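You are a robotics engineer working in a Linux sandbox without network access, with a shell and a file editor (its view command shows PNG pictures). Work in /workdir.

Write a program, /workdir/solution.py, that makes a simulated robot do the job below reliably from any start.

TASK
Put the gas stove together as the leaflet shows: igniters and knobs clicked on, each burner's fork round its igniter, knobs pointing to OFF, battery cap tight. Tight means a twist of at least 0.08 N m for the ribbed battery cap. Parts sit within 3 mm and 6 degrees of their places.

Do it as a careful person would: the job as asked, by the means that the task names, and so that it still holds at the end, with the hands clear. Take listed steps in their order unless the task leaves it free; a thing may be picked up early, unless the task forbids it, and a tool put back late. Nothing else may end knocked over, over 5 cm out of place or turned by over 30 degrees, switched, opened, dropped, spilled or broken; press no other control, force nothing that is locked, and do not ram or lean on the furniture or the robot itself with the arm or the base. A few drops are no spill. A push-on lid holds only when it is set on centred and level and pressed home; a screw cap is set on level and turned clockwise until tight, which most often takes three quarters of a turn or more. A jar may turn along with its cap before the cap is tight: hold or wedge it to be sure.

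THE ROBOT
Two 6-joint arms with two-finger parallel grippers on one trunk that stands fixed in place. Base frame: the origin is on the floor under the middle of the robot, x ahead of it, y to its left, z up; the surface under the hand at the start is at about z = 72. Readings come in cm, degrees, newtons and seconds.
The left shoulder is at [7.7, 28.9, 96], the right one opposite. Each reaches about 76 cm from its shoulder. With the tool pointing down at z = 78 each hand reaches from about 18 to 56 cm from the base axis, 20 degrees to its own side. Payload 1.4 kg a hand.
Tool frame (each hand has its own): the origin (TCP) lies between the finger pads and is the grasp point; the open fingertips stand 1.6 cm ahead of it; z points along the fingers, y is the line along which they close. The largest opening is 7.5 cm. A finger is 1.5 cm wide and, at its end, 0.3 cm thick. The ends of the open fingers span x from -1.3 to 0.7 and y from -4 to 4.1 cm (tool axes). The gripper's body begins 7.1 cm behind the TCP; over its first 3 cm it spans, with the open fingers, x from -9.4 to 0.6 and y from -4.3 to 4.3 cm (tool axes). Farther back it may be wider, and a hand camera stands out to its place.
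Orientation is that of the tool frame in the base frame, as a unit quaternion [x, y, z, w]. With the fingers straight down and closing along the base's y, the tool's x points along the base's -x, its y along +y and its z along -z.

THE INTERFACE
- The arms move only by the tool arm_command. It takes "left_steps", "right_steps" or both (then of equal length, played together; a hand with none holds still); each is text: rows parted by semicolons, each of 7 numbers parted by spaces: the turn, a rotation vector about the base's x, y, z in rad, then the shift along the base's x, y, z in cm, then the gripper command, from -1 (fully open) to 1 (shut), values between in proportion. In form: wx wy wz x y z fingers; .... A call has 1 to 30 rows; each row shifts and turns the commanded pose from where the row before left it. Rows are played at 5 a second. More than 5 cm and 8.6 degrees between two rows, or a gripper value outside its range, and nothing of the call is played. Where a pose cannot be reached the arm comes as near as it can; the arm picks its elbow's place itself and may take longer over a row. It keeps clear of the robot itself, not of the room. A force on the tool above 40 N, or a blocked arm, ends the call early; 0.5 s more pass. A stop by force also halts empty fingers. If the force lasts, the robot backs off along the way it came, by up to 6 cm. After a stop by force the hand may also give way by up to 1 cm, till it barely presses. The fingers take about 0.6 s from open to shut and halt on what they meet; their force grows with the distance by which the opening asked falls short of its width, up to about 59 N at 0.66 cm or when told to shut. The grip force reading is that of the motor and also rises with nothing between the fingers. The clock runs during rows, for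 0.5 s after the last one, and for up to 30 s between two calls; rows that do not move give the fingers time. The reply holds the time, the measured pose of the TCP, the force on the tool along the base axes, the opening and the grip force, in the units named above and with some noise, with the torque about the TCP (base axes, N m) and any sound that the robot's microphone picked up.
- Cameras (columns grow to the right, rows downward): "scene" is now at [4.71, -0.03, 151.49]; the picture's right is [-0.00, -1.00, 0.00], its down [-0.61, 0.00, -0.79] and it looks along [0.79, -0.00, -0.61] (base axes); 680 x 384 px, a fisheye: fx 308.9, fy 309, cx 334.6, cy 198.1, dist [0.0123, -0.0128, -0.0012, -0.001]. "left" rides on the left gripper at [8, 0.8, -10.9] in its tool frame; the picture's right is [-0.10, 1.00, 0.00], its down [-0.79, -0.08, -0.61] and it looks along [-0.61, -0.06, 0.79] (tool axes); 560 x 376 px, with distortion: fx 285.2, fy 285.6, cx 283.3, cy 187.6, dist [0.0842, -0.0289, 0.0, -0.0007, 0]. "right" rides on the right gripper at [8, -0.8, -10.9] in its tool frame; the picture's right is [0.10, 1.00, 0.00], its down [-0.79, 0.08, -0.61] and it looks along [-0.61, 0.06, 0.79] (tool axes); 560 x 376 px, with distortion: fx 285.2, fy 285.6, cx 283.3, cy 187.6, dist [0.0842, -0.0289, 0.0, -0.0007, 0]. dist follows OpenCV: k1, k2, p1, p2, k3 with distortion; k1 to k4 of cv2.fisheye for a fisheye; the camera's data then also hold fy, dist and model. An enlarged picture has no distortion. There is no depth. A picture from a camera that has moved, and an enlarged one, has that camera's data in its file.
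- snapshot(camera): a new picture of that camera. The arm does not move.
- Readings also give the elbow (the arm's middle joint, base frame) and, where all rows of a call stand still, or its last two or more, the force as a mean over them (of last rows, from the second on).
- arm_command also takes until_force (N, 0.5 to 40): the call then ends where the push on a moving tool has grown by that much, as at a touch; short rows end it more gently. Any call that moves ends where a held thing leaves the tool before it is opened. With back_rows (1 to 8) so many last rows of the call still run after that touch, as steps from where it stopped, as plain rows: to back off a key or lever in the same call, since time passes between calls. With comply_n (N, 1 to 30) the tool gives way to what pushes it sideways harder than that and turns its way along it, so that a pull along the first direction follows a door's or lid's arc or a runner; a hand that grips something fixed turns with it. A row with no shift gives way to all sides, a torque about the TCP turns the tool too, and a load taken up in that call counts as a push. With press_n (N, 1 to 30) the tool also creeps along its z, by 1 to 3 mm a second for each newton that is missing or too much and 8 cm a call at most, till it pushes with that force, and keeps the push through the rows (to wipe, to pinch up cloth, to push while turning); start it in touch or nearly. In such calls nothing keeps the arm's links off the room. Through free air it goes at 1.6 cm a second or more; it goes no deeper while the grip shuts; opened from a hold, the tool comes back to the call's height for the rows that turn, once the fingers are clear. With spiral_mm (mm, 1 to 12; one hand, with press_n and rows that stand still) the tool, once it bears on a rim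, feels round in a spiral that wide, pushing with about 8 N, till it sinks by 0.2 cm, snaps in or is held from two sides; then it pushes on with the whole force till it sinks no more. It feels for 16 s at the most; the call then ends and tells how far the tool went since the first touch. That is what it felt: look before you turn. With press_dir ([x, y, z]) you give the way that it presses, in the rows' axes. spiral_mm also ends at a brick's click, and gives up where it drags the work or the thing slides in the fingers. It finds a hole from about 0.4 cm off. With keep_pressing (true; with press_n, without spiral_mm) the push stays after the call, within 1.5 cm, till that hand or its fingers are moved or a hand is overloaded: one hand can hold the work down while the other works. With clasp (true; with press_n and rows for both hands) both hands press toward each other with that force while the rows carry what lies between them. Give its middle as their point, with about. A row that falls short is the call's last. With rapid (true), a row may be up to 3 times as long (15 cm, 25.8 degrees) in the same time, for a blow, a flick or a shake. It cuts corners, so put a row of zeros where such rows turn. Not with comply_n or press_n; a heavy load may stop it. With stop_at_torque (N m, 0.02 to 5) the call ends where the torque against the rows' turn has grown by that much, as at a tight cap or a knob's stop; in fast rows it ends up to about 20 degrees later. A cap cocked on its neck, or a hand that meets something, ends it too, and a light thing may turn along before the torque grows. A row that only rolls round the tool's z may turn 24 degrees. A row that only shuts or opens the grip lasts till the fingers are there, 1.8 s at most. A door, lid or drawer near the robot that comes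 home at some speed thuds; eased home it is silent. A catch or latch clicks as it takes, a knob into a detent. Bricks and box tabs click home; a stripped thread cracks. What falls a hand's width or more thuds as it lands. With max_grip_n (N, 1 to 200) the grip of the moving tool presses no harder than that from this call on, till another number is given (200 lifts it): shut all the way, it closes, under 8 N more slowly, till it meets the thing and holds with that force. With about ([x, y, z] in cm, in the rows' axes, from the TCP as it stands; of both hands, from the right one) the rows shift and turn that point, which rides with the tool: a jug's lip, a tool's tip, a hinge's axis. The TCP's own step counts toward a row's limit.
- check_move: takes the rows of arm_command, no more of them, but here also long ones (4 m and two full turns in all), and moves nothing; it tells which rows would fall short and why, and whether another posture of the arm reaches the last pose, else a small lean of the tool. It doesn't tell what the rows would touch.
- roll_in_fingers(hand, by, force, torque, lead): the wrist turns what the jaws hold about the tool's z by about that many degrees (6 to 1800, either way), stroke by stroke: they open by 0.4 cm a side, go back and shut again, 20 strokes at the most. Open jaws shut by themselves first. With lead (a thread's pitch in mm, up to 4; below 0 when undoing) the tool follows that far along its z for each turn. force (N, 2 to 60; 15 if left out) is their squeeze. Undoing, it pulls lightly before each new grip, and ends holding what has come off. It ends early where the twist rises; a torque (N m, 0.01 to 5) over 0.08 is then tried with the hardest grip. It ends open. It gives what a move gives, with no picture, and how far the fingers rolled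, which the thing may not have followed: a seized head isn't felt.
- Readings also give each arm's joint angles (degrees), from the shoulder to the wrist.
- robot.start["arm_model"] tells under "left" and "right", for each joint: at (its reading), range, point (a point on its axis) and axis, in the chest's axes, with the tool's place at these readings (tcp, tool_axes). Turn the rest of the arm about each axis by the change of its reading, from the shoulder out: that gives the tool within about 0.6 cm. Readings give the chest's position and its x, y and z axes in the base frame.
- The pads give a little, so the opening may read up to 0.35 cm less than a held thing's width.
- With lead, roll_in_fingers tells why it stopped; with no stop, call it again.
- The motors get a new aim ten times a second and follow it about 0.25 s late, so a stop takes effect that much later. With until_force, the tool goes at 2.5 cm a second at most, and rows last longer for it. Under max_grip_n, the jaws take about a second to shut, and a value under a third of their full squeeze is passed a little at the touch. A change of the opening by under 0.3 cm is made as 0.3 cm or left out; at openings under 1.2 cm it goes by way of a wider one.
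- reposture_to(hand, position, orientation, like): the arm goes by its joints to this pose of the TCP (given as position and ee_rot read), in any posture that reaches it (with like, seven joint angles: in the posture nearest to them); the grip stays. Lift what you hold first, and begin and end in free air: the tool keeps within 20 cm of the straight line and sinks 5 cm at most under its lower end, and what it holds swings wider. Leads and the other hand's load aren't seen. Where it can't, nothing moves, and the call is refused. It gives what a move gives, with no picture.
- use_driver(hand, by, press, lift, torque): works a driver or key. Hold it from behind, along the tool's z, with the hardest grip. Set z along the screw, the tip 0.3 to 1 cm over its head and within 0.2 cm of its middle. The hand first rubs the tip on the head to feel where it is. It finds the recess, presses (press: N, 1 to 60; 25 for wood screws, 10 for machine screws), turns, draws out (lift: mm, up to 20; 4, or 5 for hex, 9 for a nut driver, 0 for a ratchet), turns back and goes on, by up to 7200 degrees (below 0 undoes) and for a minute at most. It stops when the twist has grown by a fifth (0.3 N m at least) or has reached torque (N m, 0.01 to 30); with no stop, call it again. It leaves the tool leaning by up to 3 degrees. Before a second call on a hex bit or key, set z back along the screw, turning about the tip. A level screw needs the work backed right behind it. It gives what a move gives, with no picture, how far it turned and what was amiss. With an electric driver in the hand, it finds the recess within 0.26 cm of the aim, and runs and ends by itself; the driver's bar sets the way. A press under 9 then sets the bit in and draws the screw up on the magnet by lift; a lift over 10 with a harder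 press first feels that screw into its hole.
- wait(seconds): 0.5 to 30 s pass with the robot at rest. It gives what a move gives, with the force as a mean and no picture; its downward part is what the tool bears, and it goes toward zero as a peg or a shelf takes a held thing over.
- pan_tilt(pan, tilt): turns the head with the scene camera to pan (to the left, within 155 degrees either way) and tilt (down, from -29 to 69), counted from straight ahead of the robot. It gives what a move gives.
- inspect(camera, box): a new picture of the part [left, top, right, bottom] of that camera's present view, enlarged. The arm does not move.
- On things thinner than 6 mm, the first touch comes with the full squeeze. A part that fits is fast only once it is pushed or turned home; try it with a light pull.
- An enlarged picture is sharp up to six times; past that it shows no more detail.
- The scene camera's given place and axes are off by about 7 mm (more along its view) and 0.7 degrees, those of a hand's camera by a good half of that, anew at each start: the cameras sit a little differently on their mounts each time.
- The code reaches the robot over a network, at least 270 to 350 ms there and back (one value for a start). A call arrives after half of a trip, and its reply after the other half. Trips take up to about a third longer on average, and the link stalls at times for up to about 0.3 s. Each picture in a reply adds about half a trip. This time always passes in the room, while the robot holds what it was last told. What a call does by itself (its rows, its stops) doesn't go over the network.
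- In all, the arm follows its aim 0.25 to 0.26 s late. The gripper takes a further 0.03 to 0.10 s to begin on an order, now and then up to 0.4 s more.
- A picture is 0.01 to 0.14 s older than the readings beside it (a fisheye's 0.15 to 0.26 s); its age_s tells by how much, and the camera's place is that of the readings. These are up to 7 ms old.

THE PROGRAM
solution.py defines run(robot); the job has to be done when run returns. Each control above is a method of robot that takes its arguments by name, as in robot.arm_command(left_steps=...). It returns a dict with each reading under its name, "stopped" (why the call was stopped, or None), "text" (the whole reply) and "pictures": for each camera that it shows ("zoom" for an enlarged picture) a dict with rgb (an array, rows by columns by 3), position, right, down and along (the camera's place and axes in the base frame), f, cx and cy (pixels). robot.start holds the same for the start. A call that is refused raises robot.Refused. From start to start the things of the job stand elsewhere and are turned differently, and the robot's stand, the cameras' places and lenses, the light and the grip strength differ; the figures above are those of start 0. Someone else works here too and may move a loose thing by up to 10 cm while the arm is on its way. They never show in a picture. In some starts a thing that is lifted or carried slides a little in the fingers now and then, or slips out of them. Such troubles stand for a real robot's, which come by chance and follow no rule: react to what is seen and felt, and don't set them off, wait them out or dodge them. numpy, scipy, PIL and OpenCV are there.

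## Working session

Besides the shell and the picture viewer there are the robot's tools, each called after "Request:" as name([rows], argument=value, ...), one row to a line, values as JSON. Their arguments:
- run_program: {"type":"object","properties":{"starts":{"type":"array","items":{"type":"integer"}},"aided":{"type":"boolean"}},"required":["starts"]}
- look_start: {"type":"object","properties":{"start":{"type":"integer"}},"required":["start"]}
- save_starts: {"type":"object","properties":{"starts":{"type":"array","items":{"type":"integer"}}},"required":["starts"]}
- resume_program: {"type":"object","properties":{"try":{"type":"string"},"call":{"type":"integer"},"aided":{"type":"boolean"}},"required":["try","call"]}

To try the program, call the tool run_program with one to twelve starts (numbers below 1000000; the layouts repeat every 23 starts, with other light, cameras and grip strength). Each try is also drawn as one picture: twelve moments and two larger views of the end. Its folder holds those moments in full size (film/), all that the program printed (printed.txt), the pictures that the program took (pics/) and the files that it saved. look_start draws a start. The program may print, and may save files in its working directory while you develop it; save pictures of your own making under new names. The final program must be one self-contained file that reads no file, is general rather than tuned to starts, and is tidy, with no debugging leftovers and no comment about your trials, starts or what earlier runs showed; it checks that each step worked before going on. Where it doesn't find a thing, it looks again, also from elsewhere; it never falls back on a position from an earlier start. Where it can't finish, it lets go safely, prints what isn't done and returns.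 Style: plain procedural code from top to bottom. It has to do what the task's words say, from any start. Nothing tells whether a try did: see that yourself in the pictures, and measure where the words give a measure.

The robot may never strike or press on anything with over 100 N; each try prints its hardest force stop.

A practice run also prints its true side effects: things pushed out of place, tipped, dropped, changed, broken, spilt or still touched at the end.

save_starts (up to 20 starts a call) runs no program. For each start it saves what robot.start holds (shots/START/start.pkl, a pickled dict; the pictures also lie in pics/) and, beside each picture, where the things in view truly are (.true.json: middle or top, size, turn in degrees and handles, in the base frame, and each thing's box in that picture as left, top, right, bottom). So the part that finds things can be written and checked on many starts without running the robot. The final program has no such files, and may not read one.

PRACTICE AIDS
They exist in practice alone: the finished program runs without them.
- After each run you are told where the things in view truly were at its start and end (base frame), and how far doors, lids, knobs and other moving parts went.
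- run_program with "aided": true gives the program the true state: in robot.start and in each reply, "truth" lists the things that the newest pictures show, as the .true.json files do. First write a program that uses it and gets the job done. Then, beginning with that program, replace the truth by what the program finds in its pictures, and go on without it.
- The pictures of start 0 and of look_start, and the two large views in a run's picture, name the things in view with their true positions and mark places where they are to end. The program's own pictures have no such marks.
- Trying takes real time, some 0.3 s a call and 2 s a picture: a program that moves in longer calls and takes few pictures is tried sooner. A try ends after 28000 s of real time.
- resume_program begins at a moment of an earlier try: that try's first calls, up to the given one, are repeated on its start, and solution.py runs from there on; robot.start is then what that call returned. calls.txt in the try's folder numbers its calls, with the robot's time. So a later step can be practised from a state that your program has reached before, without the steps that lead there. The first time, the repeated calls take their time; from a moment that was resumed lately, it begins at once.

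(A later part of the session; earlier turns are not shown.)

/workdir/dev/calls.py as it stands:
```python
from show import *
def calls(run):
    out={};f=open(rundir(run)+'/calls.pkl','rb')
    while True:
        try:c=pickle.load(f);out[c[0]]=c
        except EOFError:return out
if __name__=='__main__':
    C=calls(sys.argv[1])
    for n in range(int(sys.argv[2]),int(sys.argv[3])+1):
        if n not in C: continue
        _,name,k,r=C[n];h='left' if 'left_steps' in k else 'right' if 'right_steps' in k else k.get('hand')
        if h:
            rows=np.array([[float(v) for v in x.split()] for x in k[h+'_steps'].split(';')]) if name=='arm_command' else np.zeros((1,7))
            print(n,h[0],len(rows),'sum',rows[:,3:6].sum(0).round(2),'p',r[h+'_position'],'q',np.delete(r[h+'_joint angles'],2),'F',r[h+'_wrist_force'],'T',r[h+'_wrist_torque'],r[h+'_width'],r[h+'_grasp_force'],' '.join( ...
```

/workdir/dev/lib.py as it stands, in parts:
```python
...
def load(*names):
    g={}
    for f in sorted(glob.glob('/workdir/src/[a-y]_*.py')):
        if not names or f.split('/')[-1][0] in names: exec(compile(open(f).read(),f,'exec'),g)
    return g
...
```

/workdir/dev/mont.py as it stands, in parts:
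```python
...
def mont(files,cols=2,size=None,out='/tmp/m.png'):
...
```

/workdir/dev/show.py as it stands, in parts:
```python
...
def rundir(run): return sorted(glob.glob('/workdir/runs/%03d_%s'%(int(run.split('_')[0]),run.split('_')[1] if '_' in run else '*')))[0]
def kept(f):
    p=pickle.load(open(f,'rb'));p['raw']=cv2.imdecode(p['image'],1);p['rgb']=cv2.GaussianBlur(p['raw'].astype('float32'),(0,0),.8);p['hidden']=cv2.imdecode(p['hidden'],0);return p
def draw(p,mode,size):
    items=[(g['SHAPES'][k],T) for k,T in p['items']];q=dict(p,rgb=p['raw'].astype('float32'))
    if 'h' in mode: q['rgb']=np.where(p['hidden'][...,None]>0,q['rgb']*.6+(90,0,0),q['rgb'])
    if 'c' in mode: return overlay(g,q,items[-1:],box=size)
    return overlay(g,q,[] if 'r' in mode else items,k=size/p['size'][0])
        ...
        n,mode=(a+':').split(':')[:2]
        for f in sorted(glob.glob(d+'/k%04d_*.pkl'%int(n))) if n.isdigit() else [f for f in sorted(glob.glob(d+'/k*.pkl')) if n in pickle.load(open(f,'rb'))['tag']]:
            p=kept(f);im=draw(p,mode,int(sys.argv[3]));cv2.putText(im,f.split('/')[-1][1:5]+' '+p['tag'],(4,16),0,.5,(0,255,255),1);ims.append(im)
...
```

```bash
cd /workdir; for s in 0 1 3 7; do echo "=== $s"; awk '/==  [45] drip/{p=1} /==  14/{p=0} p' runs/024_start$s/notes.txt | grep -v "^3|.*pulse\|stove 0" | cut -c1-150; done
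```

```text
=== 0
0|38 ==  4 drip ring -1 t 184
1|38 plan drip ring False 36.75 left 52.00
4|39 glide right 23.34 [-0.4,0.,0.,0.,0.,0.] [-0.68,0.46,-0.9,0.24,0.44,-0.95]
4|40 glide left 30.49 [-0.18,1.45,-0.34,-1.,-0.14,-0.49] [-0.23,0.3,0.02,0.26,0.56,-0.53]
1|41 thing drip ring 0.87 [-0.39,-0.1,-0.01,0.14,-0.09,-0.21] -0.21
4|42 glide left 32.03 [0.4,1.45,-0.8,-1.,0.8,0.78] [-0.07,0.28,-0.03,-0.43,-0.18,0.04]
1|43 thing drip ring 0.87 [-0.04,0.11,-0.41,0.03,-0.08,-0.05] -0.26
1|43 short 1.38
4|44 glide left 32.92 [0.4,1.45,-0.8,-1.,0.8,0.78] [-0.87,-0.62,0.12,0.92,-0.55,0.11]
2|44 settled 0 off 0.19 dz -0.14 turn [0.72,0.15,-0.68]
1|44 short 0.15
4|45 glide left 32.92 [0.4,1.45,-0.33,-1.,0.8,-0.29] [-0.87,-0.59,0.12,0.9,-0.55,0.11]
2|45 settled 0 off 0.19 dz -0.13 turn [0.72,0.15,-0.68]
1|45 short 0.14
4|46 glide left 32.92 [0.4,1.45,-0.32,-1.,0.8,-0.29] [-0.87,-0.57,0.21,0.64,-0.55,0.19]
2|46 settled 0 off 0.20 dz -0.14 turn [0.66,0.23,-0.72]
1|46 short 0.13
4|47 glide left 32.93 [0.4,1.45,-0.55,-1.,0.8,-0.49] [-0.9,-0.51,0.11,0.73,-0.72,0.08]
2|56 settled 8 off 0.27 dz -0.25 turn [1.22,0.11,-0.97]
1|56 down [-1.22,-0.1,0.97,-0.14,0.28,0.25] [-0.8,0.8,-0.2]
1|58 gripped 0.65 [-0.86,-0.19,1.34,0.25,0.29,0.31] gap 0.93
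4|59 glide left 32.75 [0.08,-1.45,0.8,1.,0.07,0.21] [0.12,-0.39,0.62,-0.14,0.22,0.09]
4|60 glide left 52.29 [0.4,1.45,0.01,-1.,0.8,0.78] [0.35,0.4,-0.69,1.91,0.11,-0.39]
1|61 held 0.88 [1.64,0.23,-2.78,-0.42,0.12,-0.05]
4|63 glide left 52.20 [0.36,1.45,-0.8,-1.,0.8,-0.78] [-0.08,-0.16,0.37,1.59,0.41,0.03]
3|64 lower -0.82 -0.17 0.00 52.21
2|70 settled 6 off 0.08 dz -1.41 turn [0.61,1.6,0.28]
1|70    aimed off [0.34,0.04,2.51] turn [-0.23,-1.7,-0.28] F [1.,-0.,-1.] w 0.65 
3|71 lower 2.16 2.11 2.50 52.25
1|73    entered off [-0.26,-0.03,0.49] turn [-0.53,-0.08,-0.11] F [-1.,0.,4.] w 0.65 TRUE-EST z 0.01 tilt 0
4|76 glide left 49.88 [-0.4,-1.45,0.8,0.28,-0.8,-0.78] [0.19,-0.03,0.24,-0.25,0.18,0.]
1|78 seated drip ring 0.79 [-0.17,0.01,0.,-0.02,-0.09,-0.05]
1|78    truth TRUE-EST z 0.00 tilt 0
=== 1
0|38 ==  5 drip ring 1 t 184
1|38 plan drip ring False 34.04 right 52.00
4|39 glide right 37.86 [-0.12,1.45,0.8,-1.,0.12,-0.3] [-0.38,0.67,0.42,-0.22,0.53,0.28]
1|40 thing drip ring 0.87 [1.02,0.66,0.02,0.01,0.39,0.21] 0.22
4|41 glide right 37.66 [0.4,-1.45,0.8,-1.,-0.8,0.78] [0.4,0.32,0.49,-0.56,0.47,0.38]
1|42 thing drip ring 0.91 [-0.01,-0.01,-0.16,0.07,-0.06,0.07] 0.29
1|42 short 0.80
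4|43 glide right 37.73 [0.4,-1.45,0.8,-1.,-0.8,0.78] [-0.39,0.39,-0.94,1.21,0.72,-0.17]
2|44 settled 1 off 0.09 dz 0.05 turn [-0.35,-0.3,0.43]
1|44 short 0.02
1|44 down [0.35,0.3,-0.43,-0.06,-0.05,-0.06] [-2.3,2.4,0.7]
1|46 gripped 0.72 [0.32,-0.07,-0.81,-0.05,-0.03,0.02] gap 0.49
4|47 glide right 37.81 [0.04,-1.45,0.8,1.,-0.04,0.1] [-0.,0.35,-0.32,0.22,-0.15,-0.01]
4|49 glide right 57.59 [0.4,1.45,0.8,-1.,0.8,0.78] [0.31,-1.17,-0.36,-0.24,-0.03,0.52]
1|50 held 0.31 [-1.6,0.23,1.02,-0.13,-0.06,0.03]
1|50 held 0.29 [-7.98,-4.36,-4.83,-0.09,-0.29,0.24]
1|50 held 0.38 [-21.36,10.46,9.75,0.05,-0.08,0.02]
4|52 glide right 37.31 [-0.12,1.45,0.8,-1.,0.11,-0.31] [-0.09,0.59,0.35,0.76,-0.67,0.11]
3|53 lower 1.52 0.93 1.50 36.74
4|56 glide right 37.46 [-0.4,1.45,-0.8,1.,0.8,-0.78] [-0.29,0.13,-0.91,0.58,-0.09,-0.23]
0|56 SETBACK the drip ring has slid in the fingers
1|61 plan drip ring False 33.22 right 52.00
4|62 glide right 39.42 [-0.02,1.45,0.8,-1.,0.02,-0.04] [-0.23,-0.17,0.78,-3.36,-0.16,0.14]
1|63 thing drip ring 0.67 [-0.86,1.45,0.,0.02,-2.36,-0.31] -0.05
4|64 glide right 44.56 [-0.4,1.45,-0.8,1.,0.8,-0.09] [-0.11,-1.92,1.32,-14.55,-0.19,3.33]
4|65 glide right 42.05 [0.4,-1.45,0.8,1.,-0.78,-0.78] [-0.51,-1.,-0.28,-6.92,-0.35,-0.03]
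1|66 thing drip ring 0.66 [-0.24,0.27,-5.74,0.05,-0.11,0.3] 0.25
1|66 short 1.43
4|67 glide right 38.29 [0.11,-1.45,0.8,-1.,-0.8,0.78] [-0.24,0.28,-0.22,0.3,0.41,-0.21]
2|68 settled 1 off 0.10 dz 0.22 turn [-0.52,0.16,0.39]
1|68 short -0.25
1|68 down [0.52,-0.16,-0.39,-0.03,0.15,-0.23] [-2.,1.9,-0.4]
1|70 gripped 0.68 [1.29,0.1,-0.9,-0.19,-0.24,-0.26] gap 0.72
4|71 glide right 38.22 [0.04,-1.45,0.8,1.,-0.04,0.09] [0.01,-0.19,0.88,-1.19,-0.01,0.06]
4|73 glide right 56.67 [0.4,1.45,0.8,-1.,0.8,0.78] [0.55,0.46,0.25,1.64,0.23,-0.23]
1|74 held 0.86 [-1.49,2.46,4.07,-0.14,-0.13,0.1]
4|76 glide right 57.02 [0.4,1.45,-0.8,-1.,0.8,-0.78] [-0.05,-0.18,0.31,1.9,-0.03,-0.07]
3|77 lower -0.91 -0.31 0.00 57.01
2|86 settled 8 off 0.17 dz -1.25 turn [-0.77,0.77,-0.25]
1|86    aimed off [0.16,0.,2.39] turn [0.44,-1.12,0.36] F [0.,0.,-2.] w 0.64 
3|87 lower 2.04 2.13 2.50 56.91
1|89    entered off [-0.39,-0.01,0.43] turn [0.48,0.81,0.14] F [1.,1.,4.] w 0.64 TRUE-EST z -0.03 tilt 1
4|92 glide right 54.62 [0.21,-1.45,0.8,-1.,0.32,0.25] [0.03,0.14,-0.26,0.22,-0.12,-0.06]
1|94 seated drip ring 0.84 [-0.15,0.02,-0.02,0.12,-0.07,-0.01]
1|94    truth TRUE-EST z 0.00 tilt 0
=== 3
0|38 ==  4 drip ring -1 t 182
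1|38 plan drip ring False 41.29 left 52.00
4|39 glide right 23.36 [-0.4,0.,0.,0.,0.,0.] [-0.13,-0.04,-0.82,0.01,0.32,-0.41]
4|40 glide left 40.87 [-0.03,1.45,0.59,-1.,0.03,-0.07] [-0.04,0.18,0.1,0.05,0.68,0.27]
1|41 thing drip ring 0.89 [-0.06,-0.23,0.01,0.29,0.07,0.46] 0.46
4|42 glide left 41.17 [0.4,-0.16,0.8,-1.,-0.8,0.78] [0.22,0.41,0.28,-0.38,0.21,-0.14]
1|43 thing drip ring 0.91 [-0.02,-0.01,0.95,0.07,-0.07,0.13] 0.59
1|43 short 0.90
4|44 glide left 41.13 [0.4,-1.45,0.8,-1.,-0.8,0.78] [-0.49,0.28,-1.39,1.42,0.32,-0.49]
2|44 settled 0 off 0.06 dz -0.12 turn [-0.11,-0.09,-0.05]
1|44 short 0.26
4|45 glide left 41.14 [0.4,-1.33,0.8,-1.,-0.8,0.78] [-0.39,0.11,-0.98,1.05,0.08,-0.22]
2|45 settled 0 off 0.07 dz -0.13 turn [0.01,-0.01,-0.22]
1|45 short 0.16
4|46 glide left 41.12 [0.4,-0.52,0.8,-1.,-0.21,0.58] [-0.38,-0.16,-0.33,0.44,0.04,0.26]
2|46 settled 0 off 0.06 dz -0.08 turn [0.05,-0.16,-0.52]
1|46 short 0.09
1|46 down [-0.05,0.16,0.52,0.01,0.07,0.08] [1.,8.8,-0.3]
1|48 gripped 0.80 [-0.,0.22,0.01,0.21,0.23,-0.21] gap 0.53
4|49 glide left 40.99 [0.04,-1.45,0.8,1.,-0.03,0.1] [0.02,0.37,-0.14,0.64,-0.06,0.02]
4|51 glide left 49.81 [0.02,1.45,0.8,-1.,0.04,0.03] [0.11,-0.34,-0.02,1.22,0.36,-0.7]
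1|52 held 0.32 [2.64,1.2,-0.61,0.18,-0.03,0.07]
1|52 held 0.40 [-7.83,2.09,-3.26,0.01,0.91,1.06]
1|52 held 0.50 [-19.86,5.57,-17.6,-0.25,-0.46,-0.08]
4|54 glide left 40.88 [-0.12,1.45,0.8,-1.,0.11,-0.3] [-0.16,-0.42,0.67,1.2,-1.05,-0.14]
3|55 lower 2.14 1.38 1.50 40.03
4|58 glide left 40.74 [-0.4,1.45,-0.8,1.,0.8,-0.78] [-0.12,0.13,-1.09,0.76,0.09,-0.21]
0|58 SETBACK the drip ring has slid in the fingers
1|63 plan drip ring False 41.11 left 52.00
4|64 glide left 34.88 [-0.18,1.45,0.8,-1.,0.02,-0.55] [-0.11,0.43,-0.2,0.55,0.2,-0.85]
1|65 thing drip ring 0.89 [-0.05,-0.3,-0.04,0.6,0.3,-0.1] 0.48
4|66 glide left 36.46 [0.4,1.45,-0.8,-1.,-0.8,0.78] [0.31,-0.27,0.12,-0.59,0.33,0.4]
1|67 thing drip ring 0.86 [-0.11,0.04,-0.37,0.04,-0.24,0.01] 0.50
1|67 short 1.33
4|68 glide left 36.95 [0.4,1.45,0.58,-1.,-0.8,0.78] [-0.26,-0.44,-0.12,0.06,0.04,0.07]
2|69 settled 1 off 0.16 dz -0.17 turn [0.57,-0.36,-0.48]
1|69 short 0.08
1|69 down [-0.57,0.36,0.48,0.05,0.04,0.17] [0.2,-0.4,0.5]
1|71 gripped 0.72 [-0.65,0.61,-0.1,0.39,0.37,0.02] gap 0.78
4|72 glide left 36.84 [0.04,-1.45,0.8,1.,0.,0.13] [-0.03,-0.06,0.19,0.34,0.03,-0.08]
4|73 glide left 49.31 [0.02,1.45,0.8,-1.,0.04,0.03] [0.12,0.23,0.34,1.07,-0.02,-0.38]
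1|74 held 0.56 [-1.43,0.63,-1.87,-0.19,0.22,-0.05]
1|74 held 0.86 [-2.41,-1.03,-5.77,-0.39,0.08,-0.1]
4|76 glide left 49.47 [-0.4,1.45,0.8,-1.,-0.8,-0.78] [-0.08,0.16,0.44,1.,-0.05,-0.34]
3|77 lower -0.92 -0.37 0.00 49.51
2|86 settled 8 off 0.14 dz -1.07 turn [-0.16,1.18,-0.15]
1|86    aimed off [0.21,-0.04,2.3] turn [0.23,-1.39,-0.19] F [-0.,0.,-2.] w 0.72 
3|87 lower 1.95 1.88 2.50 49.29
1|89    entered off [-0.36,-0.12,0.7] turn [0.01,0.83,0.05] F [-2.,1.,6.] w 0.72 TRUE-EST z -0.10 tilt 2
4|92 glide left 46.88 [-0.14,-1.45,0.8,1.,-0.23,-0.16] [-0.07,-0.43,-0.02,0.22,0.02,0.12]
1|94 seated drip ring 0.84 [-0.25,0.04,0.,0.15,-0.02,0.01]
1|94    truth TRUE-EST z 0.00 tilt 0
=== 7
0|38 ==  5 drip ring 1 t 181
1|38 plan drip ring False 32.97 right 52.00
4|39 glide right 34.39 [-0.14,1.45,0.8,-1.,0.16,-0.29] [-0.37,-0.15,1.14,-0.88,0.43,0.53]
1|40 thing drip ring 0.87 [0.25,0.33,-0.01,-0.04,0.41,-0.08] -0.07
4|41 glide right 33.94 [0.4,-1.45,0.8,-1.,-0.8,0.78] [0.3,0.37,0.3,-0.81,0.26,0.29]
1|42 thing drip ring 0.87 [0.02,-0.04,-0.2,0.07,-0.03,0.07] 0.01
1|42 short 0.89
4|43 glide right 33.91 [0.4,-1.45,0.8,-1.,-0.8,0.78] [-0.59,-0.64,-0.27,0.34,0.77,0.29]
2|43 settled 0 off 0.09 dz -0.18 turn [0.84,-0.14,0.37]
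1|43 short 0.41
4|44 glide right 33.85 [0.4,1.45,0.71,-1.,-0.8,-0.75] [-0.61,-0.55,-0.13,0.22,0.71,0.21]
2|44 settled 0 off 0.14 dz -0.09 turn [0.73,-0.14,0.37]
1|44 short 0.32
4|45 glide right 33.85 [0.4,1.45,0.36,-0.73,-0.8,-0.55] [-0.61,-0.55,-0.13,0.22,0.71,0.21]
2|45 settled 0 off 0.14 dz -0.09 turn [0.73,-0.14,0.37]
1|45 short 0.32
4|46 glide right 33.85 [0.4,1.45,0.36,-0.73,-0.8,-0.55] [-0.61,-0.55,-0.13,0.22,0.71,0.21]
2|46 settled 0 off 0.14 dz -0.09 turn [0.73,-0.14,0.37]
1|46 down [-0.73,0.14,-0.37,-0.07,-0.33,0.1] [-4.6,-1.5,4.1]
1|48 gripped 0.80 [-0.07,0.08,0.26,0.15,-0.22,-0.13] gap 0.57
4|49 glide right 33.98 [0.04,-1.45,0.8,1.,-0.05,0.1] [0.02,0.07,-0.02,-0.3,-0.08,0.2]
4|51 glide right 54.34 [0.4,1.45,0.8,-1.,0.8,0.78] [0.31,-1.03,-0.31,0.86,0.93,0.36]
1|52 held 0.31 [1.8,0.19,-0.01,0.04,-0.08,0.04]
1|52 held 0.34 [-0.23,-1.63,-2.61,0.04,0.67,-0.43]
1|52 held 0.36 [17.55,15.9,22.71,0.39,-1.5,0.78]
4|54 glide right 33.54 [-0.13,1.45,0.4,-1.,0.14,-0.29] [-0.23,-0.22,0.06,2.19,-1.13,-0.39]
3|55 lower 2.37 1.29 1.50 32.43
4|58 glide right 33.45 [-0.4,1.45,-0.8,1.,0.8,-0.78] [-0.13,-0.71,0.56,-0.29,-0.45,0.02]
0|58 SETBACK the drip ring has slid in the fingers
1|63 plan drip ring False 32.16 right 52.00
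4|64 glide right 34.82 [0.4,1.45,-0.8,1.,0.8,-0.78] [0.52,-0.32,0.27,-1.14,-0.09,0.]
1|65 thing drip ring 0.87 [0.18,0.37,0.01,0.32,0.23,-0.08] -0.07
4|66 glide right 33.96 [0.4,0.14,0.8,-1.,-0.8,0.78] [0.29,-0.13,0.55,-0.54,0.43,-0.09]
1|67 thing drip ring 0.89 [0.01,-0.03,-1.47,0.04,0.04,0.06] -0.01
1|67 short 1.19
4|68 glide right 33.42 [0.4,-1.45,0.8,-1.,-0.8,0.78] [-0.3,-0.45,-0.3,0.84,0.91,0.33]
2|68 settled 0 off 0.20 dz -0.21 turn [0.6,-0.72,-0.01]
1|68 short 0.23
4|69 glide right 33.36 [0.4,1.45,0.8,-1.,-0.8,-0.78] [-0.34,-0.2,-0.35,0.91,0.76,0.14]
2|71 settled 2 off 0.19 dz -0.19 turn [0.5,-0.77,0.09]
1|71 short 0.23
4|72 glide right 33.39 [0.4,1.45,0.8,-1.,-0.8,-0.78] [-0.33,-0.24,-0.32,0.81,0.68,0.16]
2|72 settled 0 off 0.19 dz -0.11 turn [0.35,-0.62,0.04]
1|72 short 0.13
4|73 glide right 33.40 [0.4,1.16,0.8,-1.,-0.8,-0.41] [-0.3,-0.2,-0.41,0.88,0.7,0.06]
2|73 settled 0 off 0.18 dz -0.11 turn [0.35,-0.57,-0.06]
1|73 down [-0.35,0.57,0.06,-0.17,-0.08,0.12] [1.7,-4.8,3.7]
1|75 gripped 0.68 [1.04,-0.03,-0.6,-0.33,-0.34,-0.4] gap 0.53
4|76 glide right 33.32 [0.04,-1.45,0.8,1.,-0.05,0.08] [-0.,0.05,-0.08,-0.77,-0.08,0.14]
4|78 glide right 53.65 [0.4,1.45,0.8,-1.,0.8,0.78] [0.4,0.19,0.37,1.76,0.2,-0.21]
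1|79 held 0.79 [0.21,0.57,2.94,-0.4,-0.09,0.05]
1|79 held 0.76 [-0.02,-0.49,4.03,-0.28,-0.08,0.23]
1|79 held 0.40 [-6.69,6.42,3.44,0.07,0.01,0.32]
4|81 glide right 54.06 [0.09,1.45,-0.24,-1.,0.8,-0.78] [0.01,0.04,0.27,1.27,0.03,0.06]
3|82 lower -0.80 0.01 0.00 53.99
2|91 settled 8 off 0.19 dz -0.75 turn [-0.47,0.39,-0.23]
1|91    aimed off [0.07,-0.06,1.83] turn [0.08,-0.61,0.06] F [-2.,0.,-0.] w 0.68 
3|92 lower 1.48 1.18 2.50 53.90
1|94    entered off [-0.27,0.,0.88] turn [0.38,0.57,-0.01] F [-4.,-2.,7.] w 0.65 TRUE-EST z -0.08 tilt 1
4|97 glide right 51.71 [0.1,-1.45,0.8,-0.75,0.16,0.12] [-0.1,-0.06,-0.18,-0.12,-0.13,-0.08]
1|99 seated drip ring 0.80 [-0.13,-0.08,-0.01,0.06,-0.01,-0.04]
1|99    truth TRUE-EST z 0.00 tilt 0
```

```bash
cd /workdir/dev; python - <<'E'
from show import *
ims=[]
for run,n in (('24_start1',50),('24_start3',52),('24_start7',52),('24_start1',74),('24_start3',74),('24_start7',79)):
    f=sorted(glob.glob(rundir(run)+'/k%04d_*.pkl'%n))[0];p=kept(f);im=draw(p,'r',460);cv2.putText(im,run+' %d'%n,(4,16),0,.5,(0,255,255),1);ims.append(im)
mont(ims,3)
E
python calls.py 24_start1 43 50; python calls.py 24_start1 67 74;  python calls.py 24_start3 46 52; python calls.py 24_start7 46 52
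```

```text
43 r 4 sum [ 0.54  1.22 -0.95] p [39.66, -47.05, 74.02] q [-42.7  71.4  64.1  69.6  44.4 -31.5] F [3.0, -7.3, -1.1] T [-0.02, 0.03, 0.09] 1.92 0.0 
44 r 3 sum [-0.89 -0.41 -0.68] p [39.79, -47.01, 74.1] q [-42.8  71.4  64.1  69.5  43.6 -31.5] F [-2.3, 2.4, 0.7] T [0.05, -0.01, -0.04] 1.92 0.1 
45 r 1 sum [0. 0. 0.] p [39.8, -46.94, 74.19] q [-42.7  71.4  64.1  69.8  43.6 -31.4] F [1.1, -1.5, -0.2] T [0.02, 0.0, -0.01] 0.72 41.4 
46 r 2 sum [0. 0. 0.] p [39.8, -46.94, 74.19] q [-42.7  71.4  64.1  69.8  43.6 -31.4] F [0.6, -0.5, -0.1] T [-0.01, 0.01, -0.01] 0.72 41.1 
47 r 4 sum [0.03 0.43 4.36] p [39.83, -46.89, 77.1] q [-42.7  67.5  65.   72.9  43.5 -31.3] F [4.1, -5.7, -3.5] T [-0.08, -0.02, 0.02] 0.68 44.8 
48 r 30 sum [18.88 38.84  5.33] p [59.08, -7.67, 85.93] q [ 18.5  39.5 106.  -20.5  90.2  91.7] F [-2.3, -2.4, 4.9] T [0.0, 0.07, 0.09] 0.64 43.0 
49 r 1 sum [0. 0. 0.] p [59.08, -7.66, 85.93] q [ 18.5  39.5 106.  -20.6  90.2  91.7] F [-3.4, -2.0, 4.7] T [0.01, 0.05, 0.04] 0.64 43.4 
67 r 9 sum [-1.57  2.27  0.43] p [39.54, -48.48, 74.07] q [-42.8  75.5  54.4  77.4  48.  -35.6] F [5.2, -7.0, -2.9] T [-0.07, 0.05, 0.04] 1.92 0.2 
68 r 3 sum [-0.79 -0.05 -0.85] p [39.68, -48.41, 74.17] q [-42.9  75.5  54.5  77.4  47.  -35.6] F [-2.0, 1.9, -0.4] T [0.02, -0.06, -0.02] 1.92 0.0 
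69 r 1 sum [0. 0. 0.] p [39.61, -48.17, 74.41] q [-42.9  75.5  54.5  78.2  46.6 -35.6] F [-2.6, 3.5, 1.2] T [0.02, -0.16, 0.09] 0.68 46.0 
70 r 2 sum [0. 0. 0.] p [39.62, -48.17, 74.41] q [-42.9  75.5  54.5  78.2  46.6 -35.6] F [-2.5, 2.1, 1.7] T [0.03, -0.16, 0.03] 0.68 45.7 
71 r 4 sum [-0.03  0.62  4.57] p [39.64, -48.14, 77.1] q [-42.8  71.3  56.5  80.   46.5 -35.5] F [5.5, -5.4, -4.2] T [-0.09, -0.03, 0.02] 0.64 45.6 
72 r 30 sum [19.2  40.28  4.9 ] p [57.93, -7.72, 82.9] q [ 19.   41.9 106.7 -20.   90.8  91.1] F [0.5, -0.1, 0.7] T [-0.1, 0.17, 0.05] 0.64 45.1 
73 r 1 sum [0. 0. 0.] p [58.08, -7.67, 83.1] q [ 19.   41.9 106.8 -20.6  90.8  91.2] F [1.7, 0.3, 0.6] T [-0.08, 0.2, 0.05] 0.64 45.2 
46 l 3 sum [-0.31 -0.2  -0.66] p [37.03, 56.98, 74.2] q [-56.1  76.7  51.2  74.3  41.6 -37. ] F [1.0, 8.8, -0.3] T [0.07, 0.04, -0.04] 1.84 0.0 
47 l 1 sum [0. 0. 0.] p [37.37, 56.77, 74.18] q [-55.5  76.7  51.3  74.1  41.4 -37. ] F [0.6, 4.0, -0.3] T [0.01, -0.09, 0.0] 0.8 42.2 
48 l 2 sum [0. 0. 0.] p [37.37, 56.76, 74.18] q [-55.5  76.7  51.3  74.1  41.3 -37. ] F [1.2, 3.5, -0.7] T [0.05, -0.02, 0.02] 0.8 42.3 
49 l 4 sum [-0.12 -0.11  4.43] p [37.26, 56.51, 77.1] q [-55.5  72.8  52.6  77.4  41.3 -36.9] F [4.5, 7.0, -3.1] T [0.02, -0.01, -0.01] 0.75 44.2 
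50 l 30 sum [ 16.3  -41.59   7.65] p [53.08, 15.0, 85.63] q [ 11.9  27.3 127.3 -28.5  88.1  86.7] F [0.1, 0.2, 1.2] T [0.06, 0.16, -0.01] 0.72 41.2 
51 l 3 sum [-0.07  0.01 -1.47] p [53.53, 15.1, 85.07] q [ 11.8  29.4 127.9 -33.1  88.3  86.7] F [-2.1, 0.5, 3.4] T [0.09, 0.1, 0.01] 0.72 41.8 
46 r 3 sum [0. 0. 0.] p [37.75, -41.74, 73.9] q [-34.9  69.3  69.8  73.2  49.6 -42.1] F [-4.6, -1.5, 4.1] T [-0.08, -0.02, -0.05] 1.93 0.0 
47 r 1 sum [0. 0. 0.] p [37.99, -41.19, 73.89] q [-34.2  69.5  69.8  73.2  48.9 -42.2] F [-1.7, 0.3, 3.7] T [0.01, 0.0, 0.03] 0.8 41.4 
48 r 2 sum [0. 0. 0.] p [37.99, -41.18, 73.89] q [-34.2  69.5  69.8  73.2  48.9 -42.2] F [-2.1, -0.8, 3.6] T [-0.05, -0.02, 0.03] 0.8 41.2 
49 r 4 sum [ 0.18 -0.33  5.37] p [38.09, -41.17, 76.79] q [-34.1  65.3  70.9  76.1  48.8 -42.1] F [4.5, -3.9, -3.6] T [-0.02, -0.02, 0.0] 0.75 41.7 
50 r 30 sum [17.9  32.29  7.86] p [55.15, -8.53, 85.66] q [ 19.3  32.9 112.4 -14.6  91.4  89. ] F [0.6, 0.1, 0.4] T [-0.04, 0.17, 0.09] 0.65 46.4 
51 r 3 sum [-0.07 -0.   -2.94] p [56.02, -8.77, 84.5] q [ 19.1  35.9 113.5 -21.6  92.3  89.7] F [-3.6, -1.3, 4.6] T [-0.07, 0.1, -0.06] 0.65 46.1 
```

View /tmp/m.png

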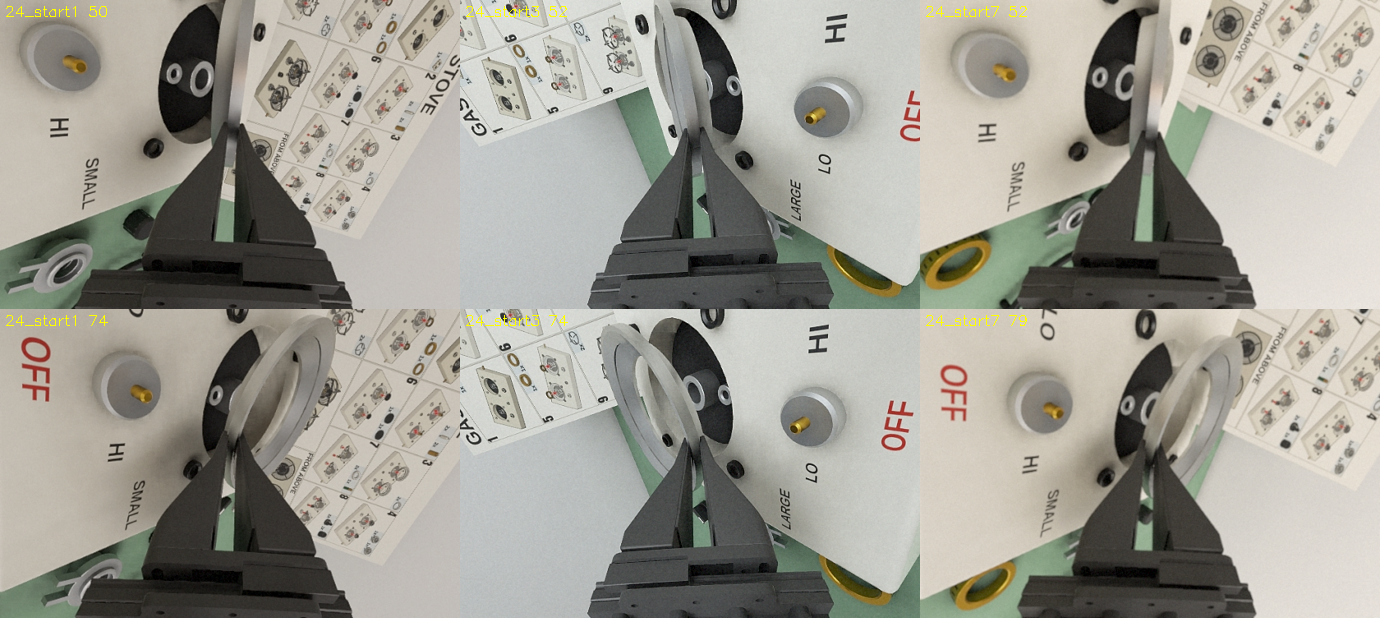

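```bash
cd /workdir/dev; cat > t28.py <<'E'
from calls import *
import re,json
from scipy.spatial.transform import Rotation as Ro
for d in sorted(glob.glob('/workdir/runs/02[1-9]*')):
    run=d.split('/')[-1][1:];N=open(d+'/notes.txt').read().split('\n');C=None;s=int(run.split('start')[1])
    tr=json.load(open(glob.glob(f'/workdir/shots/{s}/pics/*scene.true.json')[0]));tr=tr['things'] if isinstance(tr,dict) else tr
    rings=[t for t in tr if 'drip' in t['name']];plan=None
    for i,l in enumerate(N):
        if ' plan ' in l: plan=l.split()[-2] if 'drip' in l else None
        if plan and 'gripped' in l:
            C=C or calls(run);n=int(l.split('|')[1].split()[0]);r=C[n][3];p=np.array(r[plan+'_position']);R=Ro.from_quat(r[plan+'_ee_rot']).as_matrix()
            t=min(rings,key=lambda t:np.linalg.norm(np.array(t['centre'][:2])-p[:2]));az=np.degrees(np.arctan2(-R[1,2],-R[0,2]))
            yaw=[v for k,v in t.items() if 'turn' in k or 'yaw' in k][0]
            nxt=[x for x in N[i:i+12] if 'held' in x or 'STOP' in x]
            print(run,n,plan,'az %.1f'%((az-yaw)%360),'w',r[plan+'_width'],r[plan+'_grasp_force'],l.split('gap')[-1][-6:],[x.split()[2]+' '+x.split()[3][:14] for x in nxt])
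E
python t28.py
```

```text
21_start3 64 left az 190.1 w 0.65 44.2 b 1.62 ['0.91 [0.94,1.21,1.,']
22_start3 115 left az 223.1 w 0.79 42.9  0.63 ['0.32 [-2.1,-1.62,1.', '0.34 [-2.52,-4.92,2']
22_start7 106 right az 357.0 w 0.78 42.4  0.76 ['stopped in', 'stopped in']
22_start7 163 left az 313.7 w 0.65 46.4  0.72 ['0.93 [2.44,-0.82,1.', '0.94 [2.47,-0.56,1.']
23_start0 106 right az 353.6 w 0.75 44.1  0.90 ['0.90 [1.73,0.03,0.4', '0.91 [1.77,-0.12,0.']
23_start1 97 left az 211.1 w 0.76 42.6  0.74 ['0.90 [-2.6,2.09,-3.', '0.90 [-2.61,1.85,-3']
23_start3 110 left az 221.6 w 0.77 41.3  0.65 ['0.31 [2.64,0.66,-0.', '0.37 [8.44,6.98,-6.', '0.33 [3.06,0.8,-0.8', '0.37 [8.08,7.68,-6.', '0.38 [2.89,0.34,-0.']
23_start7 99 right az 358.6 w 0.78 41.6  0.77 ['0.29 [1.26,1.26,-0.', '0.91 [16.26,1.1,0.3']
24_start0 58 left az 256.9 w 0.65 47.9  0.93 ['0.88 [1.64,0.23,-2.']
24_start1 46 right az 355.4 w 0.72 41.1  0.49 ['0.31 [-1.6,0.23,1.0', '0.29 [-7.98,-4.36,-', '0.38 [-21.36,10.46,']
24_start1 70 right az 359.7 w 0.68 45.7  0.72 ['0.86 [-1.49,2.46,4.']
24_start3 48 left az 221.3 w 0.8 42.3  0.53 ['0.32 [2.64,1.2,-0.6', '0.40 [-7.83,2.09,-3', '0.50 [-19.86,5.57,-']
24_start3 71 left az 250.5 w 0.72 47.0  0.78 ['0.56 [-1.43,0.63,-1', '0.86 [-2.41,-1.03,-']
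24_start7 48 right az 357.4 w 0.8 41.2  0.57 ['0.31 [1.8,0.19,-0.0', '0.34 [-0.23,-1.63,-', '0.36 [17.55,15.9,22']
24_start7 75 right az 5.0 w 0.68 42.7  0.53 ['0.79 [0.21,0.57,2.9', '0.76 [-0.02,-0.49,4', '0.40 [-6.69,6.42,3.']
```

```bash
cd /workdir; for s in 0 1; do echo "=== $s"; awk '/==  14/{p=1} p' runs/024_start$s/notes.txt | grep -v "^3|.*pulse\|stove 0\|^4|\|sighting\|lost\|scene" | cut -c1-170; done
```

```text
=== 0
0|78 ==  14 battery 0 t 296
1|78 plan battery False 20.26 left 20.00
1|80 thing battery 0.84 [-0.09,0.02,-2.56,0.25,-1.45,-0.01] 0.59
1|83 thing battery 0.86 [-0.02,-0.07,-0.56,0.02,-0.01,-0.05] 0.54
2|83 settled 0 off 0.07 dz -0.87 turn [0.51,0.74,-0.54]
3|84 lower 0.87 0.97 0.70 41.39
1|84 down [0.31,0.43,0.57,-0.15,0.08,-0.1] [-1.6,0.3,1.4]
1|86 gripped 1.33 [0.19,-0.78,0.43,-0.33,0.05,-0.18] gap -0.27
1|89 held 0.87 [-0.34,0.22,0.12,0.01,-0.01,0.01]
2|92 settled 1 off 0.03 dz -0.59 turn [0.06,0.87,0.02]
1|92    aimed off [0.22,-0.02,4.34] turn [0.34,-0.8,-0.02] F [0.,0.,-1.] w 1.33 
3|93 lower 1.34 1.28 2.50 52.66
1|95    entered off [0.,0.03,3.03] turn [0.31,0.19,0.05] F [-0.,-1.,2.] w 1.33 TRUE-EST z -0.02 tilt 0
1|97    lowered off [0.01,-0.05,0.78] turn [0.36,0.04,0.01] F [-7.,4.,4.] w 1.33 TRUE-EST z 0.03 tilt 0
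1|102 seated battery 0.83 [0.04,0.25,-0.01,-0.03,0.03,0.06]
1|102    truth TRUE-EST z 0.01 tilt 0
0|102 ==  17 battery cap 0 t 374
1|102 plan battery cap True 72.23 right 56.00
1|106 thing battery cap 0.91 [0.09,-0.13,-2.94,0.6,-0.17,0.15] 0.16
1|108 thing battery cap 0.88 [0.01,0.03,-0.1,-0.01,0.31,0.03] 0.19
2|110 settled 2 off 0.10 dz -1.12 turn [-0.65,1.72,-1.48]
3|111 lower 1.12 0.62 0.70 70.55
1|111 down [0.73,-1.06,1.63,0.11,-0.1,0.49] [-4.1,0.5,2.5]
1|113 gripped 2.89 [1.76,1.09,0.13,0.45,0.11,0.13] gap 0.45
3|116 lower 1.26 0.82 1.50 53.90
0|119 ==  fetched t 434
1|119 plan battery cap False 26.52 left 25.00
1|124 thing battery cap 0.84 [0.16,-0.24,1.8,0.15,-0.1,-0.04] 6.16
1|126 thing battery cap 0.82 [0.11,-0.16,0.42,0.04,-0.02,0.01] 6.17
2|126 settled 0 off 0.05 dz -1.17 turn [0.74,0.97,0.61]
3|127 lower 1.17 0.88 0.70 54.31
1|127 down [-0.29,-0.08,-0.71,-0.06,-0.13,0.28] [-2.6,1.5,0.5]
1|129 gripped 2.92 [-0.46,-0.15,-0.53,-0.13,0.14,-0.03] gap -0.08
1|132 held 0.72 [0.24,0.2,-0.11,0.02,-0.02,0.02]
1|132 held 0.72 [0.26,0.31,-0.11,0.01,-0.02,0.03]
1|132 held 0.72 [0.29,0.32,-0.08,0.,-0.02,0.04]
2|138 settled 4 off 0.06 dz -0.93 turn [0.59,0.76,0.19]
1|138    aimed off [0.21,-0.01,2.93] turn [-0.17,-0.94,-0.19] F [1.,-0.,-1.] w 2.92 
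3|139 lower 1.68 2.16 2.50 52.44
1|141    entered off [-0.38,-0.12,0.77] turn [-0.09,1.37,-0.24] F [-3.,1.,2.] w 2.92 TRUE-EST z -6.97 tilt 0
2|145 settled 3 off 0.07 dz -0.37 turn [-0.32,0.15,0.07]
1|145    aimed off [0.17,-0.05,1.02] turn [0.35,0.01,-0.07] F [1.,0.,0.] w 2.92 
3|146 lower 1.12 0.47 2.50 52.87
1|148    entered off [0.1,0.01,0.59] turn [0.3,0.43,-0.06] F [-2.,1.,6.] w 2.92 TRUE-EST z -6.79 tilt 0
1|149 stroke 0 5 False lag [-0.02,0.14,0.36,-0.15,-0.08,0.05] [0.01,0.24,0.09] [-8.1,3.6,0.9] 2.92
2|154 settled 2 off 0.09 dz -0.60 turn [0.04,0.63,-0.02]
1|157 stroke 1 10 False lag [-0.09,0.02,0.22,-0.14,-0.1,0.44] [0.12,0.05,0.1] [-8.6,2.3,1.3] 2.86
2|160 settled 0 off 0.09 dz -0.50 turn [0.44,0.35,0.06]
1|163 stroke 2 10 False lag [0.08,-0.12,0.26,-0.18,0.04,0.27] [-0.01,0.13,0.05] [-8.5,3.,2.2] 2.89
2|167 settled 1 off 0.05 dz -0.57 turn [0.48,0.72,0.08]
1|170 stroke 3 10 False lag [0.22,0.09,0.39,-0.17,0.06,0.36] [0.09,0.05,0.06] [-8.7,3.4,1.5] 2.92
2|174 settled 1 off 0.05 dz -0.56 turn [0.2,0.43,-0.]
1|177 stroke 4 10 False lag [0.18,-0.23,0.12,-0.15,0.05,0.37] [0.06,-0.1,0.06] [-9.8,2.7,2.1] 2.89
2|181 settled 1 off 0.09 dz -0.62 turn [0.86,0.34,-0.22]
1|184 stroke 5 10 False lag [-0.,-0.05,0.24,-0.16,-0.02,0.41] [0.03,0.04,0.1] [-8.3,2.9,2.2] 2.89
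2|187 settled 0 off 0.14 dz -0.52 turn [0.27,0.08,0.]
1|190 stroke 6 10 False lag [0.46,0.03,0.42,-0.17,0.08,0.42] [-0.01,-0.08,0.05] [-9.6,3.3,1.7] 2.92
2|195 settled 2 off 0.10 dz -0.71 turn [1.39,0.41,0.04]
1|198 stroke 7 10 False lag [0.44,0.22,0.54,-0.19,0.09,0.45] [0.02,0.05,0.09] [-9.1,2.4,1.9] 2.89
2|202 settled 1 off 0.08 dz -0.63 turn [1.17,0.51,-0.14]
1|205 stroke 8 10 False lag [0.15,0.09,0.06,-0.13,0.04,0.35] [0.04,-0.07,0.11] [-6.6,1.3,2.] 2.89
2|211 settled 3 off 0.07 dz -0.73 turn [1.48,0.09,-0.09]
1|214 stroke 9 10 False lag [0.04,0.26,0.51,-0.19,0.08,0.54] [-0.03,0.,0.08] [-8.6,3.3,1.7] 2.92
2|218 settled 1 off 0.14 dz -0.64 turn [1.24,0.16,-0.13]
1|221 stroke 10 10 False lag [0.21,0.21,0.2,-0.16,0.02,0.47] [0.06,0.,0.05] [-5.3,0.9,2.8] 2.86
2|226 settled 2 off 0.02 dz -0.77 turn [1.89,0.29,0.02]
1|229 STOP stopped in row 6 (left hand): the torque grew by the amount asked; the commanded pose is now the measured one
1|229 stroke 11 10 True lag [0.34,-0.38,75.81,0.02,0.33,0.72] [-0.02,-0.06,-0.17] [-3.8,2.2,0.9] 2.89
2|235 settled 1 off 0.08 dz -0.38 turn [0.28,0.45,0.13]
1|238 STOP stopped in row 3 (left hand): the torque grew by the amount asked; the commanded pose is now the measured one
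1|244 seated battery cap 0.80 [0.65,-0.11,-0.73,-0.01,0.03,0.04]
1|244    truth TRUE-EST z -6.20 tilt 0
0|244 ==  19 pan support 1 t 1044
1|244 plan pan support False 67.33 right 40.00
1|249 thing pan support 0.92 [-0.52,-0.06,-0.28,0.28,-0.64,0.11] 0.13
1|251 thing pan support 0.90 [-0.1,-0.1,-0.02,-0.04,-0.06,-0.04] 0.09
2|252 settled 1 off 0.14 dz -1.10 turn [0.02,0.94,-0.03]
3|253 lower 1.10 0.81 0.70 57.56
1|253 down [0.05,-0.14,0.09,0.12,0.21,0.29] [-2.4,0.2,1.8]
1|255 gripped 0.54 [0.02,0.01,0.03,0.13,-0.2,0.24] gap 0.22
1|258 held 0.79 [-0.08,0.05,-0.16,0.11,0.01,-0.05]
1|258 held 0.78 [-0.08,0.05,-0.16,0.12,0.01,-0.06]
1|258 held 0.79 [-0.08,0.06,-0.16,0.12,0.01,-0.06]
2|268 settled 8 off 0.02 dz -1.63 turn [-1.08,1.26,-0.12]
1|268    aimed off [0.38,-0.03,2.08] turn [0.47,-1.59,0.12] F [1.,1.,-4.] w 0.54 
3|269 lower 2.38 2.08 2.50 61.76
1|271    entered off [-0.16,0.07,0.12] turn [0.27,-0.,0.1] F [2.,0.,-0.] w 0.54 TRUE-EST z 0.03 tilt 0
1|276 seated pan support 0.88 [0.14,0.08,-0.05,0.03,-0.07,-0.09]
1|276    truth TRUE-EST z -0.05 tilt 0
0|276 ==  end t 1148
=== 1
0|94 ==  14 battery 0 t 363
1|94 plan battery False 20.62 left 20.00
1|97 thing battery 0.81 [-0.,-0.04,-0.28,0.15,-0.35,0.01] 0.59
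1|99 thing battery 0.85 [-0.01,0.,1.34,-0.09,-0.08,-0.] 0.59
2|100 settled 1 off 0.04 dz -0.84 turn [0.49,0.44,1.55]
3|101 lower 0.84 1.04 0.70 43.81
1|101 down [0.35,0.63,-1.56,-0.04,0.08,-0.19] [-1.2,2.1,1.8]
1|103 gripped 1.32 [-0.69,-0.93,-1.53,-0.22,0.01,-0.26] gap -0.31
1|106 held 0.90 [0.33,0.08,-0.12,-0.05,-0.01,0.04]
2|109 settled 1 off 0.02 dz -0.18 turn [0.16,0.53,-0.03]
1|109    aimed off [0.04,-0.,3.93] turn [0.1,-0.54,0.03] F [7.,-4.,0.] w 1.32 
3|110 lower 0.93 1.32 2.50 54.46
1|112    entered off [-0.06,0.04,2.67] turn [-0.29,0.15,0.22] F [0.,-2.,2.] w 1.32 TRUE-EST z -0.06 tilt 0
1|114    lowered off [-0.01,-0.03,0.73] turn [-0.3,-0.16,0.09] F [-4.,2.,5.] w 1.32 TRUE-EST z 0.08 tilt 0
1|119 seated battery 0.82 [0.72,-0.2,-0.06,-0.03,0.07,0.05]
1|119    truth TRUE-EST z 0.01 tilt 0
0|119 ==  17 battery cap 0 t 451
1|119 plan battery cap False 39.93 right 35.00
1|122 thing battery cap 0.82 [-0.12,-0.02,1.45,0.08,-0.08,-0.04] -0.05
1|124 thing battery cap 0.80 [0.2,-0.03,0.15,0.02,0.05,-0.04] -0.09
2|124 settled 0 off 0.10 dz -1.11 turn [0.16,0.98,0.3]
3|125 lower 1.11 0.72 0.70 58.56
1|125 down [-0.22,-0.27,-0.27,-0.02,0.06,0.39] [-2.1,-0.2,1.8]
1|127 gripped 2.92 [-0.48,-0.05,-0.18,-0.04,-0.07,0.2] gap 0.15
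1|130 held 0.76 [-0.33,0.19,0.23,0.07,0.,0.01]
1|130 held 0.77 [-0.44,0.22,0.3,0.06,-0.,0.02]
1|130 held 0.76 [-0.4,0.23,0.27,0.07,-0.,0.01]
2|132 settled 0 off 0.01 dz -1.37 turn [-0.67,0.9,0.2]
1|132    aimed off [0.32,0.,3.37] turn [0.02,-1.12,-0.2] F [1.,1.,1.] w 2.92 
3|133 lower 2.12 2.64 2.50 58.02
1|135    entered off [-0.44,0.14,0.73] turn [0.12,1.63,-0.02] F [-2.,-2.,2.] w 2.92 
2|137 settled 1 off 0.01 dz -0.47 turn [0.31,-0.05,0.32]
1|137    aimed off [0.13,-0.,1.12] turn [-0.22,0.22,-0.32] F [-1.,-2.,-1.] w 2.92 
3|138 lower 1.22 0.52 2.50 58.41
1|140    entered off [-0.01,-0.,0.64] turn [-0.2,0.79,-0.24] F [-3.,-3.,5.] w 2.92 
1|141 stroke 0 4 False lag [0.09,0.13,0.56,-0.11,0.09,0.09] [-0.02,-0.01,0.08] [-8.,-7.2,0.8] 2.92
2|145 settled 1 off 0.13 dz -0.61 turn [-0.41,0.44,-0.22]
1|148 stroke 1 8 False lag [0.18,-0.86,0.49,0.17,0.08,0.4] [-0.07,0.01,0.08] [-6.2,-6.4,1.5] 2.88
2|151 settled 0 off 0.08 dz -0.42 turn [0.02,0.55,0.09]
1|154 stroke 2 8 False lag [-0.06,-0.6,0.53,0.07,0.08,0.36] [-0.02,-0.02,0.1] [-7.2,-7.,2.] 2.88
2|157 settled 0 off 0.12 dz -0.33 turn [0.07,0.31,0.02]
1|160 stroke 3 8 False lag [-0.33,-0.11,0.31,0.08,0.09,0.22] [0.,-0.06,0.07] [-6.9,-8.2,1.5] 2.92
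2|163 settled 0 off 0.06 dz -0.36 turn [-0.09,0.28,0.17]
1|166 stroke 4 8 False lag [-0.01,-0.23,0.42,0.07,0.09,0.26] [-0.05,-0.03,0.12] [-6.8,-6.7,1.5] 2.88
2|169 settled 0 off 0.13 dz -0.34 turn [-0.02,0.29,-0.16]
1|172 stroke 5 8 False lag [0.05,-0.6,0.57,0.08,0.09,0.25] [-0.03,-0.03,0.07] [-6.9,-7.,1.9] 2.92
2|175 settled 0 off 0.04 dz -0.25 turn [0.15,0.33,0.2]
1|178 stroke 6 8 False lag [-0.06,-0.6,0.53,0.08,0.11,0.27] [-0.05,-0.04,0.11] [-6.9,-7.8,2.1] 2.88
2|181 settled 0 off 0.09 dz -0.29 turn [-0.15,0.41,0.04]
1|184 stroke 7 8 False lag [-0.03,-0.6,0.42,0.13,0.08,0.23] [-0.09,0.,0.1] [-7.6,-6.8,2.2] 2.88
2|187 settled 0 off 0.09 dz -0.30 turn [-0.06,0.48,0.06]
1|190 stroke 8 8 False lag [-0.03,-0.6,0.42,0.07,0.08,0.29] [-0.04,0.01,0.12] [-5.4,-6.4,1.9] 2.88
2|195 settled 2 off 0.14 dz -0.13 turn [-0.29,0.71,-0.3]
1|198 stroke 9 8 False lag [0.37,-0.62,0.31,0.12,0.11,-0.05] [-0.03,-0.02,0.12] [-6.6,-6.8,1.3] 2.92
2|204 settled 3 off 0.15 dz 0.47 turn [0.1,1.01,0.22]
1|207 stroke 10 8 False lag [0.31,0.23,0.62,-0.22,0.12,-0.6] [-0.08,0.04,0.1] [-4.5,-5.8,-0.9] 2.88
2|210 settled 0 off 0.07 dz -0.19 turn [-0.08,0.37,-0.14]
1|213 stroke 11 8 False lag [-0.15,-0.74,0.39,0.09,0.09,0.1] [-0.05,0.,0.08] [-5.9,-7.4,0.8] 2.92
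2|216 settled 0 off 0.09 dz -0.12 turn [-0.04,0.09,-0.05]
1|219 stroke 12 8 False lag [0.31,-0.5,0.52,0.,0.11,0.02] [0.01,-0.09,0.11] [-6.8,-6.8,0.8] 2.88
2|222 settled 0 off 0.05 dz -0.17 turn [-0.15,0.6,0.01]
1|225 stroke 13 8 False lag [0.35,-0.61,0.78,0.07,0.1,0.07] [0.05,-0.04,0.21] [-6.3,-7.3,1.7] 2.88
2|228 settled 0 off 0.14 dz -0.13 turn [-0.15,0.42,0.03]
1|231 STOP stopped in row 10 (right hand): the held thing left the tool; the commanded pose is now the measured one
0|231 SETBACK stopped in row 10 (right hand): the held thing left the tool; the commanded pose is now the measured one
0|273 SETBACK no battery cap is to be seen
0|308 SETBACK no battery cap is to be seen
0|343 SETBACK no battery cap is to be seen
0|378 SETBACK no battery cap is to be seen
0|413 SETBACK no battery cap is to be seen
0|413 ==  18 pan support -1 t 1711
1|413 plan pan support False 55.70 left 35.00
1|415 thing pan support 0.93 [0.21,-0.02,0.09,0.18,0.22,0.1] 0.11
1|417 thing pan support 0.89 [0.03,-0.05,0.11,-0.05,0.09,-0.01] 0.10
2|417 settled 0 off 0.02 dz -1.39 turn [-0.24,0.89,0.25]
3|418 lower 1.39 1.49 0.70 58.38
1|418 down [-0.14,0.63,-0.39,-0.11,-0.03,-0.09] [-4.5,-1.6,1.2]
1|420 gripped 0.56 [0.01,-0.58,-0.48,-0.13,-0.1,-0.03] gap -0.12
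1|423 held 0.81 [0.11,0.06,0.35,0.06,-0.01,0.02]
2|434 settled 8 off 0.30 dz -0.54 turn [0.13,0.09,0.01]
1|434    aimed off [-0.33,0.03,0.94] turn [-0.47,0.15,-0.26] F [-3.,0.,-4.] w 0.56 
3|435 lower 1.24 0.59 2.50 58.55
1|437    entered off [-0.87,-0.26,0.56] turn [-0.65,1.18,-0.45] F [-10.,2.,1.] w 0.56 TRUE-EST z 0.09 tilt 1
1|439 held 0.83 [-0.23,-0.11,0.2,0.08,0.01,-0.15]
3|441 lower -0.73 -0.11 0.00 58.31
2|446 settled 5 off 0.93 dz 0.03 turn [-0.5,-1.46,0.29]
1|446    aimed off [-0.98,-0.02,0.42] turn [0.11,1.53,-0.29] F [0.,-1.,-3.] w 0.56 
3|447 lower 0.72 0.24 2.50 58.11
1|449    entered off [-1.34,-0.03,0.21] turn [-0.02,2.03,-0.13] F [-7.,0.,0.] w 0.56 TRUE-EST z 0.04 tilt 2
1|454 seated pan support 0.44 [-1.38,-2.38,-5.27,0.16,-0.17,-0.59]
1|454    truth TRUE-EST z -0.05 tilt 0
0|454 ==  end t 1814
```

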